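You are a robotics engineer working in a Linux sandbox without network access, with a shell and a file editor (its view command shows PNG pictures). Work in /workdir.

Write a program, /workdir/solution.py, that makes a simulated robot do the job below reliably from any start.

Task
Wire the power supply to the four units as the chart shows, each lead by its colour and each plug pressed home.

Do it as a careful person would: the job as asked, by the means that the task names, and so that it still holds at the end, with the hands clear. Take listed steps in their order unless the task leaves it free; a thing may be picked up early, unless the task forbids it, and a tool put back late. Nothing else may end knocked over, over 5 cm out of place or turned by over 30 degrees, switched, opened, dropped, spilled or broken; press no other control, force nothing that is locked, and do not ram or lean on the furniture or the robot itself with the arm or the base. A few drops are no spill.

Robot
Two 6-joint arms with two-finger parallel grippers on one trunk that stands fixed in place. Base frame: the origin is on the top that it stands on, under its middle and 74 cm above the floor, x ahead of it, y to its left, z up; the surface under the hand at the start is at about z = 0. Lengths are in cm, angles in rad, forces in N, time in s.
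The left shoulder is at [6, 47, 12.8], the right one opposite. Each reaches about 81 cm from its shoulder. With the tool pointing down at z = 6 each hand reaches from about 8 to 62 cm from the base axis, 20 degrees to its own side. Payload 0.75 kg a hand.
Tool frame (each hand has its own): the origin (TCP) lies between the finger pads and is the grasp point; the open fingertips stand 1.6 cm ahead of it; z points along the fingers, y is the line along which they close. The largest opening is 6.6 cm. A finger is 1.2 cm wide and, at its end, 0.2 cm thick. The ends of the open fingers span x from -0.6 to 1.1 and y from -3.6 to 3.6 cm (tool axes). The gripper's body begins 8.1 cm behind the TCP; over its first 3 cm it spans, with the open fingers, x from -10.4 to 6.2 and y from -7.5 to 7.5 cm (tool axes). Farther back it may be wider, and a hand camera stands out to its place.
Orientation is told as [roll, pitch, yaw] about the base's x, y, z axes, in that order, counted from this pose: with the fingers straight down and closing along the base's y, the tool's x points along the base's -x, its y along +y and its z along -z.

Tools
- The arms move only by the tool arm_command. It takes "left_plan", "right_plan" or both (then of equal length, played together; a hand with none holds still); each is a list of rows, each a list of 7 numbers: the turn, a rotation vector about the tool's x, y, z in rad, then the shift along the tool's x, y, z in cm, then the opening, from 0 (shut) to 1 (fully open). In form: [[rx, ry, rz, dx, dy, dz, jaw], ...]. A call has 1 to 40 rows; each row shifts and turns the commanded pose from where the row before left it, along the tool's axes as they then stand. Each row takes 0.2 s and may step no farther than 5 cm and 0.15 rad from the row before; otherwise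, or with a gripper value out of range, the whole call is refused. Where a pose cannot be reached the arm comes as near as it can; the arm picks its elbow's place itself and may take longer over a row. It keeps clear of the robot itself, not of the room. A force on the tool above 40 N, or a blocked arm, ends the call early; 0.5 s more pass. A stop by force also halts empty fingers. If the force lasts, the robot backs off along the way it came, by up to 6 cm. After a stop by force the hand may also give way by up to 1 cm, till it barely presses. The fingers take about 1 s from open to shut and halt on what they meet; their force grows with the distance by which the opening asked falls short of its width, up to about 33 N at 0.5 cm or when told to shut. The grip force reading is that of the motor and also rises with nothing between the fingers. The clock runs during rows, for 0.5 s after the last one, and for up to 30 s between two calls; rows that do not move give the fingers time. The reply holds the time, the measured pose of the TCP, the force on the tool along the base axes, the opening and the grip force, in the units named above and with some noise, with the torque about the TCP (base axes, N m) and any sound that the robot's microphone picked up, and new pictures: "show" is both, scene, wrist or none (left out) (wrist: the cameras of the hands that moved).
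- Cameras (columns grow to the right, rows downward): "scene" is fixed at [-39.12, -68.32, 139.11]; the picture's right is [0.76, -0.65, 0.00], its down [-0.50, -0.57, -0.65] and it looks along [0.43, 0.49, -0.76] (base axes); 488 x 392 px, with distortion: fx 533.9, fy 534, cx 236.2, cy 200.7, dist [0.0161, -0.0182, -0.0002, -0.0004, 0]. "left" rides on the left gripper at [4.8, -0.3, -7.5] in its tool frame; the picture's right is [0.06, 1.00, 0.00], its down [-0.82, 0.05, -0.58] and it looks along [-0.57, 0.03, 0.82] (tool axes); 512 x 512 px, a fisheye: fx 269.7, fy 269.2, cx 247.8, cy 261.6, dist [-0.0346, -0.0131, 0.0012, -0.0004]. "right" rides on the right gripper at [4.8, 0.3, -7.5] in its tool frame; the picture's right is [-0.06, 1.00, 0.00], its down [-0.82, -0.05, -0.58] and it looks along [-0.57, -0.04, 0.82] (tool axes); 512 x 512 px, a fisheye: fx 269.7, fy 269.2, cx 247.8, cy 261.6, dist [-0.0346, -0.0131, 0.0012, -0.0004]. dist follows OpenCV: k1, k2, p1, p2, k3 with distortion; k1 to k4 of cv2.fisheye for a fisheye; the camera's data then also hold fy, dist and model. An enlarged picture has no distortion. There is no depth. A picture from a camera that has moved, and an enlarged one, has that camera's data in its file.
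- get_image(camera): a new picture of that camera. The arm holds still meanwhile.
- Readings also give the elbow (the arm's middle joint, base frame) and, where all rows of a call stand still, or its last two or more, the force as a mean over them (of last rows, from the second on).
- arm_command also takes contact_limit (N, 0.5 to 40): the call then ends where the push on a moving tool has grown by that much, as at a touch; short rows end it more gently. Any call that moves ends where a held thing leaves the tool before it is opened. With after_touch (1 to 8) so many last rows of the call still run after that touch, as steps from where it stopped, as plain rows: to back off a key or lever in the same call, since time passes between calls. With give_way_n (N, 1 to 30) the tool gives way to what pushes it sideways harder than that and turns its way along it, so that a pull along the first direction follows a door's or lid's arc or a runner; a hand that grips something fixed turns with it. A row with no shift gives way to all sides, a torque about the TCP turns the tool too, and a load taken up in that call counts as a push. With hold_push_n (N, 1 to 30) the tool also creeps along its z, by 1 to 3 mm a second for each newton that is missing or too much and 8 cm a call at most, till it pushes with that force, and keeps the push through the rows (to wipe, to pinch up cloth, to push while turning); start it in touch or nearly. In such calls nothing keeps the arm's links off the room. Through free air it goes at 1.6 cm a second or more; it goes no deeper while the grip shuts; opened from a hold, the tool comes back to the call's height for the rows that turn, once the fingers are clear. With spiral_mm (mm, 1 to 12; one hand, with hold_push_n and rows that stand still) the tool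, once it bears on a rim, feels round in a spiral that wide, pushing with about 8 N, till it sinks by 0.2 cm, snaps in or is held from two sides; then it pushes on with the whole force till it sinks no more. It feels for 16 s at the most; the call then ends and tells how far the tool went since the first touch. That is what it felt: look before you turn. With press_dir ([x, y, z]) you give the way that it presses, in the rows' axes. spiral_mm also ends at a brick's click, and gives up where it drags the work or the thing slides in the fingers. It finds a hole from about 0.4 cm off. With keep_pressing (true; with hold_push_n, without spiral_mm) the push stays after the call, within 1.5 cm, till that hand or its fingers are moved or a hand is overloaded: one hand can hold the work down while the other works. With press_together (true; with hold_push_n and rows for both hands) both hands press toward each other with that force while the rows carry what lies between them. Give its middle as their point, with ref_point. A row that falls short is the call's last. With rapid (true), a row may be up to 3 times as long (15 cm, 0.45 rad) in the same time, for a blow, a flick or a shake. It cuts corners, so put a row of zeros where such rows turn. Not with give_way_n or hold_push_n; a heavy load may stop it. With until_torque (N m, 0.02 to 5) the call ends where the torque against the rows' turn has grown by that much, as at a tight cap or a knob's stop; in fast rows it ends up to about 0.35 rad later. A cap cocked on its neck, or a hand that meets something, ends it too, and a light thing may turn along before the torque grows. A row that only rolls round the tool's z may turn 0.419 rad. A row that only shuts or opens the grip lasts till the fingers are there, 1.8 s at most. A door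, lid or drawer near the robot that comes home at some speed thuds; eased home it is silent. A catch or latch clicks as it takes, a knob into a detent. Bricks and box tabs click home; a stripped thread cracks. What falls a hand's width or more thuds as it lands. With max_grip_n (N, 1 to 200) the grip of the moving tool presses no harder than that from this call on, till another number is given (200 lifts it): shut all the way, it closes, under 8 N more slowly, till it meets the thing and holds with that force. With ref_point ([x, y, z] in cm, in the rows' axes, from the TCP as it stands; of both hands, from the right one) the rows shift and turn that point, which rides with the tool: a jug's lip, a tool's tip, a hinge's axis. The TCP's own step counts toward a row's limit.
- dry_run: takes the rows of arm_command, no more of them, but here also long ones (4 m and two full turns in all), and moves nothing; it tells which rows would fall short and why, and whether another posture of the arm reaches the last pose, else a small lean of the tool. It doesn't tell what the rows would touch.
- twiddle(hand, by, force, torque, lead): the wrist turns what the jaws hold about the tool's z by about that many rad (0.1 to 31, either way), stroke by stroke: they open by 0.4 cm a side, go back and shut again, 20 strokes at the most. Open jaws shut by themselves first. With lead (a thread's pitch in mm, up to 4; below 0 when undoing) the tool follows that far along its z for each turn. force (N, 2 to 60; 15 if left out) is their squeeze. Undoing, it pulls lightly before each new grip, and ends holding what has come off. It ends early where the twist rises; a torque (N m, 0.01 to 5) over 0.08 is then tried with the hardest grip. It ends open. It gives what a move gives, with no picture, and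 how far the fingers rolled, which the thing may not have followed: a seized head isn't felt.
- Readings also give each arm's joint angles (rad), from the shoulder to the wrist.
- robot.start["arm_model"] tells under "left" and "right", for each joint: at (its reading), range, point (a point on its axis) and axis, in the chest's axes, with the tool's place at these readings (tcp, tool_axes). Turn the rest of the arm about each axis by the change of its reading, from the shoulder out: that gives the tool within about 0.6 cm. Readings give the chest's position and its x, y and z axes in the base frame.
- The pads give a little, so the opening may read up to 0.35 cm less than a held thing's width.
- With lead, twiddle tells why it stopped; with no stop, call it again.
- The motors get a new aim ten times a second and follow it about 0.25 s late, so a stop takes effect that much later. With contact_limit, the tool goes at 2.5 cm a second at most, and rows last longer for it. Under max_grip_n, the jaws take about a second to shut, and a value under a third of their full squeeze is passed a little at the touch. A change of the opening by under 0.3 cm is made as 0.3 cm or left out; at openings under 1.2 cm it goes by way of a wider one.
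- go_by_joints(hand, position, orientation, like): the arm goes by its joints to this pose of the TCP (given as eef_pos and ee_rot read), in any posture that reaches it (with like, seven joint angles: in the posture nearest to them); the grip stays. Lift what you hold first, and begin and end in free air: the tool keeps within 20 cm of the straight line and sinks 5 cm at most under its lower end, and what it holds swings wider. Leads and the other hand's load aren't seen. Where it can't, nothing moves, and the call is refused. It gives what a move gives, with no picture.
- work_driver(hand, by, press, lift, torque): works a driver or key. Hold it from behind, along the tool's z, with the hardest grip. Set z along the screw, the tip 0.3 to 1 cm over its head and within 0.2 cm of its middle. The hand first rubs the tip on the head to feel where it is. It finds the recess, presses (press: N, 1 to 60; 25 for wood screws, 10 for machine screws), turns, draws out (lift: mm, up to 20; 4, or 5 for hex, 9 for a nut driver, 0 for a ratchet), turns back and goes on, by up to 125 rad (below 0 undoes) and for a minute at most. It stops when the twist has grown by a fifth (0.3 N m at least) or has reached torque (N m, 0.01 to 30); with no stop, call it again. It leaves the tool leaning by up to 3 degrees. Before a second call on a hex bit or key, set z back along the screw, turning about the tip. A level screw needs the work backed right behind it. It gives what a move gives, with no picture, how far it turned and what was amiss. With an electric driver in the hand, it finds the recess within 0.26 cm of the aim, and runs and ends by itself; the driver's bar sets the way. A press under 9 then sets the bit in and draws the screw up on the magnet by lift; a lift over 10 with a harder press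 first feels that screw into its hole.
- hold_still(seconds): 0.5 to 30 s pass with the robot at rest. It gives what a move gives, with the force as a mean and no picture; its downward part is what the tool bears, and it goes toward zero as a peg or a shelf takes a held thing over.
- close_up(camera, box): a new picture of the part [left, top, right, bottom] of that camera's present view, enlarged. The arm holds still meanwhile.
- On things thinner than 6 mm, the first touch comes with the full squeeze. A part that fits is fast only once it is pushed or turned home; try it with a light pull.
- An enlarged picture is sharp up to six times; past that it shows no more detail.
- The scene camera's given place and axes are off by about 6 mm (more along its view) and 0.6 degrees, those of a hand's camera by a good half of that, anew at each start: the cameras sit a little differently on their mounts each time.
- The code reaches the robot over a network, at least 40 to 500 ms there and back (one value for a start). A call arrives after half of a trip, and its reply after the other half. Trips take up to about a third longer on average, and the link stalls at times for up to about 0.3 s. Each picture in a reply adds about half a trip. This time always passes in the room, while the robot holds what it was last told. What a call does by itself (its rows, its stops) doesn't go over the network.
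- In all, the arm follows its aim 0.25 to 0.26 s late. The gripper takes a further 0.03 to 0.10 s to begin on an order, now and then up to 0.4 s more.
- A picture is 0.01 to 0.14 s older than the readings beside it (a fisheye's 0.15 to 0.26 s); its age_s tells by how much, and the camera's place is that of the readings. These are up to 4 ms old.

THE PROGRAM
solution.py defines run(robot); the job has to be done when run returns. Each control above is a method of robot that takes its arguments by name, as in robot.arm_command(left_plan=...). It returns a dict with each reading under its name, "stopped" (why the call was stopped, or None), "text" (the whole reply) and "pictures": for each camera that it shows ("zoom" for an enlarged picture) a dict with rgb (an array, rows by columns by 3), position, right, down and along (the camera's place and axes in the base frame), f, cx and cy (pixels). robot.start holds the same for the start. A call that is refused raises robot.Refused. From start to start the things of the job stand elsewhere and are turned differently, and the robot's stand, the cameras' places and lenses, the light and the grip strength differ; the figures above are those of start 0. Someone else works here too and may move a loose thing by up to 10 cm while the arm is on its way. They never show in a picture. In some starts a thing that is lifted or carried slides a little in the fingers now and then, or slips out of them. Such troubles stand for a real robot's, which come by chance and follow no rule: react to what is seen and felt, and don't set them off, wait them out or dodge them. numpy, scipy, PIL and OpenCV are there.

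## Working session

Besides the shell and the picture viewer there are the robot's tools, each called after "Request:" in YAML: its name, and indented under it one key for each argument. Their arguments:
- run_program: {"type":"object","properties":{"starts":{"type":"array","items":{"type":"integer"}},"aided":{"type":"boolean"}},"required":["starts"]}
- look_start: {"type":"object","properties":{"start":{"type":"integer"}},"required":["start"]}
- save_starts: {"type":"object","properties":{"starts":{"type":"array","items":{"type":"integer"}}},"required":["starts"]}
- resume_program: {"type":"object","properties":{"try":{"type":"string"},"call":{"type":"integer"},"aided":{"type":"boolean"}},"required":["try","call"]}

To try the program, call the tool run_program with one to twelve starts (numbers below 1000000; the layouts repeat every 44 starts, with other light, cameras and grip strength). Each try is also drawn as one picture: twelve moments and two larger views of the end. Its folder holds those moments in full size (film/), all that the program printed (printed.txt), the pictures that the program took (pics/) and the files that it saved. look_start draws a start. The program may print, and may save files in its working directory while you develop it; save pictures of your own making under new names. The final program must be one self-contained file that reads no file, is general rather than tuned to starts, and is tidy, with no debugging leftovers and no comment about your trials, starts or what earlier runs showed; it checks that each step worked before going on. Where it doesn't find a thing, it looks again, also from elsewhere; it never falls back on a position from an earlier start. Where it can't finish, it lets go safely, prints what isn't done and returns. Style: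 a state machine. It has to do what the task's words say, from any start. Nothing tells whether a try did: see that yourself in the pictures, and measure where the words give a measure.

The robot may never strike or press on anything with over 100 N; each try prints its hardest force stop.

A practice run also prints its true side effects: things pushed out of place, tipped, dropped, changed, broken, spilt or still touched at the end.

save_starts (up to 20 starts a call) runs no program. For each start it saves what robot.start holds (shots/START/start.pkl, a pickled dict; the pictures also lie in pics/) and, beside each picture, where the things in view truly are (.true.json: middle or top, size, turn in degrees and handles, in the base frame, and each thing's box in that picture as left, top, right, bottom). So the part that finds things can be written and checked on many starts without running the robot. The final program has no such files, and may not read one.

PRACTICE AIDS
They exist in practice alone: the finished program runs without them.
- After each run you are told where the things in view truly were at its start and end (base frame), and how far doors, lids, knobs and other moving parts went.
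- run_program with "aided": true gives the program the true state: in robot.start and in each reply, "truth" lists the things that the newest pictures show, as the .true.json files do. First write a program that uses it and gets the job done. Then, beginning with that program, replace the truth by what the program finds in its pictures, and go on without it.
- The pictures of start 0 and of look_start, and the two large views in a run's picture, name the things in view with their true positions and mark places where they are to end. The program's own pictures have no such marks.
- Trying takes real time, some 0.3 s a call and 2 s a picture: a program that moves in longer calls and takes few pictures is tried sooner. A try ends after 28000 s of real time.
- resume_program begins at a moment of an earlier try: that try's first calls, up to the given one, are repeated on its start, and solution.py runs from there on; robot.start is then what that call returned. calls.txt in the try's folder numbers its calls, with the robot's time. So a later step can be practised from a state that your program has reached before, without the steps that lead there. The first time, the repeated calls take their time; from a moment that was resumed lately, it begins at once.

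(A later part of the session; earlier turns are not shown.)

Request:
run_program:
  starts: [1,9,6,10,3,13]
  aided: true

```text
start 1: the program crashed; ended at 105 s after 51 calls; force stops 0; side effects: none; picture: runs/024_start1/film.png
truly, at the start (base frame, cm): red lead middle [42.6, -5.3, 0.3]; red plug middle [33.7, -3.2, 0.7], turned 90.0 degrees; red plug middle [33.7, -7.4, 0.7], turned 90.0 degrees; blue lead middle [16.4, 31.6, 0.8]; blue plug middle [11.5, 31.3, 0.7], turned 63.0 degrees; blue plug middle [9.6, 27.6, 0.7], turned 63.0 degrees; yellow lead middle [29.1, 38.9, 0.3]; yellow plug middle [19.9, 39.0, 0.7], turned 103.0 degrees; yellow plug middle [20.9, 34.9, 0.7], turned 103.0 degrees; green lead middle [35.9, -22.0, 0.3]; green plug middle [28.5, -16.6, 0.7], turned 67.0 degrees; green plug middle [26.9, -20.4, 0.7], turned 67.0 degrees; machine base middle [31.2, 13.8, 2.3], turned -84.0 degrees; wiring chart middle [55.0, 17.6, 13.3], turned -76.0 degrees; new temperature probe middle [34.4, -31.6, 2.8], turned -84.0 degrees; probe holder middle [34.4, -31.6, 1.2], turned -84.0 degrees
truly, at the end (base frame, cm): red lead middle [42.6, -5.3, 0.3]; red plug middle [33.7, -3.2, 0.7], turned 90.0 degrees; red plug middle [33.7, -7.4, 0.7], turned 90.0 degrees; blue lead middle [14.9, 33.3, 0.8]; blue plug middle [9.0, 32.9, 0.7], turned 64.0 degrees; blue plug middle [9.6, 27.7, 0.7], turned 77.0 degrees; yellow lead middle [29.1, 38.9, 0.3]; yellow plug middle [19.9, 39.0, 0.7], turned 103.0 degrees; yellow plug middle [20.9, 34.9, 0.7], turned 103.0 degrees; green lead middle [35.9, -22.0, 0.3]; green plug middle [28.5, -16.6, 0.7], turned 67.0 degrees; green plug middle [26.9, -20.4, 0.7], turned 67.0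 degrees; head cover middle [34.4, -51.9, 6.7], turned -84.0 degrees; machine base middle [31.2, 13.8, 2.3], turned -84.0 degrees; new temperature probe middle [34.4, -31.6, 2.8], turned -84.0 degrees; probe holder middle [34.4, -31.6, 1.2], turned -84.0 degrees
CARRY: the left arm was stopped
Traceback (most recent call last):
  File "solution.py", line 2558, in run
    try: (restore(robot, *RESUME) if RESUME else Job(robot)).run()
         ~~~~~~~~~~~~~~~~~~~~~~~~~~~~~~~~~~~~~~~~~~~~~~~~~~~~~~~^^
  File "solution.py", line 1837, in run
    state = getattr(self, state.name.lower())()
  File "solution.py", line 2480, in g
    r = f(self, *a, **k)
  File "solution.py", line 2506, in g
    try: return f(job)
                ~^^^^^
  File "solution.py", line 2423, in recover
    self._clear_hand()
    ~~~~~~~~~~~~~~~~^^
  File "solution.py", line 2406, in _clear_hand
    self._let_go()
    ~~~~~~~~~~~~^^
  File "solution.py", line 2183, in _let_go
    arm.grip(PINCH_OPENING)
    ~~~~~~~~^^^^^^^^^^^^^^^
  File "solution.py", line 2480, in g
    r = f(self, *a, **k)
  File "solution.py", line 1617, in grip
    self._command([[0.0] * 6 + [opening / FULL_OPENING]])
    ~~~~~~~~~~~~~^^^^^^^^^^^^^^^^^^^^^^^^^^^^^^^^^^^^^^^^
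  File "solution.py", line 2570, in _split
    say('   step', arm.plug().centre, 'cord', -arm.plug().axis, tr(j), [t['centre'] for t in j.cell.robot.things(j.colour + ' lead')])
                   ~~~~~~~~^^
  File "solution.py", line 1561, in plug
    return self.held.moved(self.tool())
           ^^^^^^^^^^^^^^^
AttributeError: 'NoneType' object has no attribute 'moved'

start 9: the program ran to its end; ended at 119 s after 110 calls; force stops 0; side effects: rack yellow heater is still touched; picture: runs/024_start9/film.png
truly, at the start (base frame, cm): red lead middle [44.3, -6.6, 0.3]; red plug middle [37.9, -3.4, 0.7], turned 81.0 degrees; red plug middle [37.2, -7.5, 0.7], turned 81.0 degrees; blue lead middle [37.0, 47.6, 0.3]; blue plug middle [28.0, 49.1, 0.7], turned 94.0 degrees; blue plug middle [28.3, 44.9, 0.7], turned 94.0 degrees; yellow lead middle [40.4, 37.9, 0.3]; yellow plug middle [31.5, 39.9, 0.7], turned 90.0 degrees; yellow plug middle [31.5, 35.7, 0.7], turned 90.0 degrees; green lead middle [23.7, -8.0, 0.3]; green plug middle [14.8, -10.2, 0.7], turned 117.0 degrees; green plug middle [16.7, -13.9, 0.7], turned 117.0 degrees; head cover middle [28.7, -51.2, 6.7], turned -94.0 degrees; steamer head leaflet middle [60.5, -53.5, 13.3], turned -94.0 degrees; new temperature probe middle [32.0, -31.1, 2.8], turned -94.0 degrees; probe holder middle [32.0, -31.1, 1.2], turned -94.0 degrees
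truly, at the end (base frame, cm): red lead middle [44.3, -6.6, 0.3]; red plug middle [37.9, -3.4, 0.7], turned 81.0 degrees; red plug middle [37.2, -7.5, 0.7], turned 81.0 degrees; blue lead middle [37.0, 47.6, 0.3]; blue plug middle [28.0, 49.1, 0.7], turned 94.0 degrees; blue plug middle [28.3, 44.9, 0.7], turned 94.0 degrees; yellow lead middle [26.0, 1.0, 9.9]; yellow plug middle [23.2, 7.6, 1.1], turned -122.0 degrees; yellow plug middle [31.8, 4.7, 9.7], turned -58.0 degrees; green lead middle [23.7, -8.0, 0.3]; green plug middle [14.8, -10.2, 0.7], turned 117.0 degrees; green plug middle [16.7, -13.9, 0.7], turned 117.0 degrees; machine base middle [36.5, 14.2, 2.3], turned -94.0 degrees; head cover middle [28.7, -51.2, 6.7], turned -94.0 degrees; wiring chart middle [60.3, 10.3, 13.3], turned -102.0 degrees; new temperature probe middle [32.0, -31.1, 2.8], turned -94.0 degrees

start 6: the program ran to its end; ended at 154 s after 110 calls; force stops 0; side effects: rack green d is still touched; picture: runs/024_start6/film.png
truly, at the start (base frame, cm): red lead middle [44.5, 1.3, 0.3]; red plug middle [35.9, 0.7, 0.7], turned 115.0 degrees; red plug middle [37.6, -3.1, 0.7], turned 115.0 degrees; blue lead middle [42.0, 45.3, 0.5]; blue plug middle [32.8, 44.7, 0.7], turned 105.0 degrees; blue plug middle [34.1, 40.7, 0.6], turned 109.0 degrees; yellow lead middle [33.7, 44.4, 0.3]; yellow plug middle [24.6, 43.4, 0.7], turned 110.0 degrees; yellow plug middle [26.1, 39.4, 0.7], turned 110.0 degrees; green lead middle [26.6, -8.2, 0.3]; green plug middle [20.0, -1.8, 0.7], turned 59.0 degrees; green plug middle [17.9, -5.4, 0.7], turned 59.0 degrees; head cover middle [33.8, -45.7, 6.7], turned -86.0 degrees; new temperature probe middle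 [34.6, -25.4, 2.8], turned -86.0 degrees; steamer head leaflet middle [65.7, -44.0, 13.3], turned -86.0 degrees; probe holder middle [34.6, -25.4, 1.2], turned -86.0 degrees
truly, at the end (base frame, cm): red lead middle [44.5, 1.3, 0.3]; red plug middle [35.9, 0.7, 0.7], turned 115.0 degrees; red plug middle [37.6, -3.1, 0.7], turned 115.0 degrees; blue lead middle [42.0, 45.3, 0.5]; blue plug middle [32.8, 44.7, 0.7], turned 105.0 degrees; blue plug middle [34.1, 40.7, 0.6], turned 109.0 degrees; yellow lead middle [33.7, 44.4, 0.3]; yellow plug middle [24.6, 43.4, 0.7], turned 110.0 degrees; yellow plug middle [26.1, 39.4, 0.7], turned 110.0 degrees; green lead middle [39.2, 13.8, 8.4]; green plug middle [39.3, 10.1, 9.1], turned -162.0 degrees; green plug middle [34.4, 6.0, 2.1], turned -160.0 degrees; machine base middle [33.2, 20.1, 2.3], turned -86.0 degrees; wiring chart middle [57.8, 13.3, 13.3], turned -88.0 degrees; new temperature probe middle [34.6, -25.4, 2.8], turned -86.0 degrees; probe holder middle [34.6, -25.4, 1.2], turned -86.0 degrees

start 10: the program ran to its end; ended at 130 s after 115 calls; force stops 0; side effects: rack green d is still touched; picture: runs/024_start10/film.png
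truly, at the start (base frame, cm): red lead middle [23.8, -0.8, 0.3]; red plug middle [14.8, 1.7, 0.7], turned 110.0 degrees; red plug middle [16.2, -2.3, 0.7], turned 110.0 degrees; blue lead middle [25.4, 39.8, 0.3]; blue plug middle [16.4, 38.2, 0.7], turned 113.0 degrees; blue plug middle [18.0, 34.4, 0.7], turned 113.0 degrees; yellow lead middle [38.6, 38.2, 0.3]; yellow plug middle [29.9, 35.7, 0.7], turned 120.0 degrees; yellow plug middle [32.0, 32.0, 0.7], turned 120.0 degrees; green lead middle [31.1, -16.8, 0.3]; green plug middle [24.7, -10.3, 0.7], turned 58.0 degrees; green plug middle [22.4, -13.8, 0.7], turned 58.0 degrees; machine base middle [33.9, 13.8, 2.3], turned -90.0 degrees; wiring chart middle [58.4, 11.7, 13.3], turned -86.0 degrees; new temperature probe middle [32.1, -31.7, 2.8], turned -90.0 degrees; probe holder middle [32.1, -31.7, 1.2], turned -90.0 degrees
truly, at the end (base frame, cm): red lead middle [23.8, -0.8, 0.3]; red plug middle [14.8, 1.7, 0.7], turned 110.0 degrees; red plug middle [16.2, -2.3, 0.7], turned 110.0 degrees; blue lead middle [25.4, 39.8, 0.3]; blue plug middle [16.4, 38.2, 0.7], turned 113.0 degrees; blue plug middle [18.0, 34.4, 0.7], turned 113.0 degrees; yellow lead middle [38.6, 38.2, 0.3]; yellow plug middle [29.9, 35.7, 0.7], turned 120.0 degrees; yellow plug middle [32.0, 32.0, 0.7], turned 120.0 degrees; green lead middle [36.4, 10.6, 10.8]; green plug middle [39.0, 3.6, 9.9], turned -150.0 degrees; green plug middle [35.2, 6.1, 2.1], turned -91.0 degrees; machine base middle [33.9, 13.8, 2.3], turned -90.0 degrees; wiring chart middle [58.4, 11.7, 13.3], turned -86.0 degrees

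start 3: the program ran to its end; ended at 126 s after 94 calls; force stops 0; side effects: rack blue b is still touched; picture: runs/024_start3/film.png
truly, at the start (base frame, cm): red lead middle [28.4, 6.7, 0.3]; red plug middle [19.4, 7.8, 0.7], turned 96.0 degrees; red plug middle [19.8, 3.6, 0.7], turned 96.0 degrees; blue lead middle [32.3, 46.7, 0.3]; blue plug middle [24.0, 43.0, 0.7], turned 127.0 degrees; blue plug middle [26.5, 39.7, 0.7], turned 127.0 degrees; yellow lead middle [24.5, 26.6, 0.3]; yellow plug middle [15.7, 24.1, 0.7], turned 119.0 degrees; yellow plug middle [17.8, 20.5, 0.7], turned 119.0 degrees; green lead middle [32.6, -8.4, 0.3]; green plug middle [23.6, -6.9, 0.7], turned 94.0 degrees; green plug middle [23.8, -11.1, 0.7], turned 94.0 degrees; machine base middle [37.1, 12.5, 2.3], turned -90.0 degrees; wiring chart middle [60.5, 19.7, 13.3], turned -87.0 degrees; new temperature probe middle [35.3, -33.0, 2.8], turned -90.0 degrees; probe holder middle [35.3, -33.0, 1.2], turned -90.0 degrees
truly, at the end (base frame, cm): red lead middle [28.4, 6.7, 0.3]; red plug middle [19.4, 7.8, 0.7], turned 96.0 degrees; red plug middle [19.8, 3.6, 0.7], turned 96.0 degrees; blue lead middle [47.5, 21.7, 11.0]; blue plug middle [42.5, 15.8, 10.1], turned 142.0 degrees; blue plug middle [43.8, 27.7, 1.3], turned -156.0 degrees; yellow lead middle [24.5, 26.6, 0.3]; yellow plug middle [15.7, 24.1, 0.7], turned 119.0 degrees; yellow plug middle [17.8, 20.5, 0.7], turned 119.0 degrees; green lead middle [32.6, -8.4, 0.3]; green plug middle [23.6, -6.9, 0.7], turned 94.0 degrees; green plug middle [23.8, -11.1, 0.7], turned 94.0 degrees; machine base middle [37.1, 12.5, 2.3], turned -90.0 degrees; wiring chart middle [60.5, 19.7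, 13.3], turned -87.0 degrees; head cover middle [33.1, -53.2, 6.7], turned -90.0 degrees; new temperature probe middle [35.3, -33.0, 2.8], turned -90.0 degrees

start 13: the program ran to its end; ended at 121 s after 84 calls; force stops 0; side effects: rack blue b is still touched; picture: runs/024_start13/film.png
truly, at the start (base frame, cm): red lead middle [41.5, -7.6, 0.3]; red plug middle [32.6, -9.6, 0.7], turned 116.0 degrees; red plug middle [34.4, -13.4, 0.7], turned 116.0 degrees; blue lead middle [51.9, 36.5, 0.3]; blue plug middle [42.8, 36.2, 0.7], turned 106.0 degrees; blue plug middle [43.9, 32.1, 0.7], turned 106.0 degrees; yellow lead middle [37.9, 25.7, 0.3]; yellow plug middle [32.3, 33.0, 0.7], turned 51.0 degrees; yellow plug middle [29.7, 29.7, 0.7], turned 51.0 degrees; green lead middle [38.5, -26.4, 0.3]; green plug middle [30.8, -21.4, 0.7], turned 70.0 degrees; green plug middle [29.3, -25.3, 0.7], turned 70.0 degrees; machine base middle [38.7, 7.4, 2.3], turned -96.0 degrees; wiring chart middle [62.5, -1.1, 13.3], turned -100.0 degrees; new temperature probe middle [32.4, -37.6, 2.8], turned -96.0 degrees; probe holder middle [32.4, -37.6, 1.2], turned -96.0 degrees
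truly, at the end (base frame, cm): red lead middle [41.5, -7.6, 0.3]; red plug middle [32.6, -9.6, 0.7], turned 116.0 degrees; red plug middle [34.4, -13.4, 0.7], turned 116.0 degrees; blue lead middle [42.2, 24.9, 11.8]; blue plug middle [35.8, 17.9, 10.0], turned 131.0 degrees; blue plug middle [46.7, 32.4, 1.5], turned -147.0 degrees; yellow lead middle [37.9, 25.7, 0.3]; yellow plug middle [32.3, 33.0, 0.7], turned 51.0 degrees; yellow plug middle [29.7, 29.7, 0.7], turned 51.0 degrees; green lead middle [38.5, -26.4, 0.3]; green plug middle [30.8, -21.4, 0.7], turned 70.0 degrees; green plug middle [29.3, -25.3, 0.7], turned 70.0 degrees; machine base middle [38.7, 7.4, 2.3], turned -96.0 degrees; head cover middle [28.3, -57.5, 6.7], turned -96.0 degrees; new temperature probe middle [32.4, -37.6, 2.8], turned -96.0 degrees; probe holder middle [32.4, -37.6, 1.2], turned -96.0 degrees
```

```bash
cd /workdir && grep -E "step|--|plan" runs/024_start9/say.txt | cut -c1-220 | head -80; wc -l src/*.py
```

```text
[32] == make_plan yellow t=70 wall=139
[32] plan left 52 cost 8.1 yellow [31.46 35.84  0.39] HEATER  
[45]    step [30.69 35.91  8.62] cord [1.   0.01 0.01] TRUE [31.3, 40.3, 0.8] y80 t83 [30.9, 35.7, 8.6] y90 t90 [[39.7, 37.1, 4.3]]
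[47]    step [31.07 36.03 14.44] cord [ 0.99 -0.01  0.16] TRUE [31.1, 40.4, 1.1] y52 t65 [31.2, 35.8, 14.4] y90 t81 [[39.3, 37.2, 8.5]]
[49]    step [31.34 35.97 20.28] cord [ 0.95 -0.01  0.31] TRUE [38.0, 39.4, 2.1] y-2 t30 [31.5, 35.7, 20.2] y90 t73 [[41.1, 36.0, 14.2]]
[51]    step [31.69 36.05 26.25] cord [ 0.89 -0.    0.45] TRUE [40.5, 35.8, 2.8] y-64 t3 [31.9, 35.8, 26.2] y90 t64 [[39.7, 34.5, 17.8]]
[53]    step [31.36 35.07 28.86] cord [ 0.85 -0.12  0.52] TRUE [40.6, 32.6, 5.3] y-79 t1 [31.6, 34.8, 28.8] y82 t60 [[38.9, 32.1, 20.4]]
[55]    step [30.48 33.45 29.1 ] cord [ 0.78 -0.35  0.52] TRUE [38.5, 26.5, 5.6] y-100 t6 [30.7, 33.2, 29.0] y66 t60 [[36.7, 27.8, 20.7]]
[57]    step [29.62 31.94 29.23] cord [ 0.66 -0.55  0.52] TRUE [36.0, 21.5, 6.1] y-124 t10 [29.8, 31.7, 29.1] y50 t60 [[34.0, 24.3, 20.9]]
[59]    step [28.77 30.52 29.36] cord [ 0.48 -0.71  0.52] TRUE [33.1, 27.6, 5.5] y-118 t12 [28.9, 30.2, 29.3] y35 t60 [[31.9, 25.1, 20.3]]
[61]    step [27.99 28.98 29.36] cord [ 0.27 -0.81  0.52] TRUE [32.5, 26.9, 6.1] y-128 t20 [28.1, 28.7, 29.3] y19 t60 [[30.0, 23.4, 20.5]]
[63]    step [27.14 27.35 29.36] cord [ 0.04 -0.85  0.52] TRUE [31.6, 26.6, 6.5] y-142 t27 [27.3, 27.1, 29.3] y3 t60 [[28.0, 22.3, 20.4]]
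[65]    step [26.36 25.77 29.44] cord [-0.2  -0.83  0.52] TRUE [27.7, 20.8, 6.0] y-158 t15 [26.5, 25.6, 29.4] y-13 t59 [[24.7, 19.7, 20.6]]
[67]    step [25.66 24.24 29.42] cord [-0.41 -0.74  0.53] TRUE [22.9, 18.6, 5.3] y173 t6 [25.7, 24.1, 29.4] y-29 t59 [[21.7, 19.1, 20.4]]
[69]    step [24.79 22.52 29.33] cord [-0.59 -0.6   0.54] TRUE [19.1, 17.1, 5.3] y155 t1 [24.9, 22.4, 29.3] y-45 t59 [[19.1, 18.5, 20.5]]
[71]    step [23.97 20.79 29.39] cord [-0.73 -0.41  0.54] TRUE [16.6, 16.0, 5.6] y140 t3 [24.1, 20.7, 29.4] y-61 t58 [[17.3, 18.1, 20.7]]
[73]    step [23.09 19.38 29.3 ] cord [-0.81 -0.2   0.55] TRUE [14.7, 16.7, 5.6] y124 t3 [23.2, 19.3, 29.3] y-77 t58 [[15.9, 18.6, 20.6]]
[75]    step [22.36 17.79 29.31] cord [-0.83  0.04  0.56] TRUE [14.2, 17.6, 5.5] y108 t3 [22.5, 17.7, 29.3] y-93 t57 [[15.5, 19.0, 20.6]]
[77]    step [21.53 16.11 29.31] cord [-0.78  0.26  0.57] TRUE [14.5, 18.1, 5.5] y92 t3 [21.7, 16.1, 29.3] y-108 t57 [[15.7, 19.2, 20.6]]
[79]    step [20.71 14.52 29.33] cord [-0.67  0.47  0.57] TRUE [15.2, 18.5, 5.4] y76 t3 [20.9, 14.5, 29.3] y-124 t56 [[16.2, 19.2, 20.6]]
[81]    step [20.53 14.21 29.29] cord [-0.63  0.52  0.58] TRUE [16.2, 18.3, 5.3] y72 t5 [20.7, 14.2, 29.3] y-129 t56 [[16.7, 19.1, 20.5]]
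[83]    step [20.52 14.21 29.29] cord [-0.63  0.52  0.58] TRUE [16.4, 18.0, 5.3] y72 t6 [20.7, 14.2, 29.3] y-129 t56 [[16.8, 19.0, 20.5]]
[83]    --
[85]    step [20.52 14.21 29.29] cord [-0.63  0.52  0.58] TRUE [15.8, 17.8, 5.3] y73 t6 [20.7, 14.2, 29.3] y-129 t56 [[16.6, 18.9, 20.5]]
[85]    --
[87]    step [20.63 13.96 27.97] cord [-0.63  0.52  0.58] TRUE [15.3, 17.4, 4.1] y72 t5 [20.8, 13.9, 28.0] y-129 t56 [[16.5, 18.6, 19.2]]
[89]    step [20.65 13.86 26.38] cord [-0.63  0.51  0.59] TRUE [15.3, 17.2, 2.5] y73 t6 [20.8, 13.9, 26.4] y-129 t55 [[16.5, 18.5, 17.6]]
[89]    --
[91]    step [21.66 13.23 25.75] cord [-0.63  0.52  0.58] TRUE [15.6, 17.3, 2.3] y73 t5 [21.8, 13.2, 25.8] y-129 t56 [[17.2, 18.4, 17.3]]
[93]    step [23.49 11.68 24.68] cord [-0.62  0.52  0.58] TRUE [15.8, 17.2, 2.3] y74 t6 [23.7, 11.6, 24.7] y-129 t56 [[18.5, 17.7, 16.9]]
[95]    step [24.81 10.47 23.71] cord [-0.62  0.52  0.58] TRUE [16.0, 17.2, 2.3] y74 t10 [25.0, 10.4, 23.8] y-129 t56 [[19.6, 17.2, 16.6]]
[95]    --
[97]    step [25.01  9.79 21.54] cord [-0.62  0.45  0.65] TRUE [16.0, 17.3, 2.3] y75 t11 [25.1, 9.7, 21.6] y-123 t51 [[19.5, 17.3, 16.0]]
[99]    step [25.56  8.65 18.09] cord [-0.57  0.32  0.76] TRUE [15.1, 15.6, 2.0] y163 t31 [25.7, 8.5, 18.2] y-111 t42 [[16.4, 13.1, 14.9]]
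[101]    step [26.4   7.5  15.47] cord [-0.49  0.22  0.85] TRUE [15.4, 14.8, 1.7] y179 t47 [26.5, 7.4, 15.6] y-98 t33 [[16.8, 10.3, 13.4]]
[103]    step [27.62  6.55 13.21] cord [-0.37  0.12  0.92] TRUE [16.6, 13.3, 1.4] y-158 t57 [27.7, 6.4, 13.3] y-85 t24 [[18.4, 7.4, 12.0]]
[105]    step [29.22  5.83 11.37] cord [-0.22  0.04  0.98] TRUE [19.3, 10.4, 1.3] y-142 t61 [29.3, 5.7, 11.4] y-73 t14 [[21.2, 4.3, 11.0]]
[107]    step [31.13  5.15  9.73] cord [-0.05 -0.01  1.  ] TRUE [23.1, 7.6, 1.2] y-118 t65 [31.2, 4.9, 9.9] y-61 t4 [[25.5, 1.2, 10.0]]
[109]    step [31.69  4.86  9.56] cord [-0.01 -0.01  1.  ] TRUE [23.2, 7.6, 1.1] y-122 t65 [31.8, 4.7, 9.7] y-58 t2 [[26.0, 1.0, 9.9]]
[109]    --
   100 src/10_geometry.py
   122 src/20_view.py
   181 src/30_base.py
    58 src/35_chart.py
   268 src/40_plug.py
    61 src/45_cord.py
    60 src/50_kinematics.py
    71 src/55_calibration.py
   128 src/60_room.py
   255 src/65_planner.py
   203 src/67_tactics.py
   156 src/70_arm.py
   107 src/75_cell.py
   676 src/80_job.py
  2446 total
```

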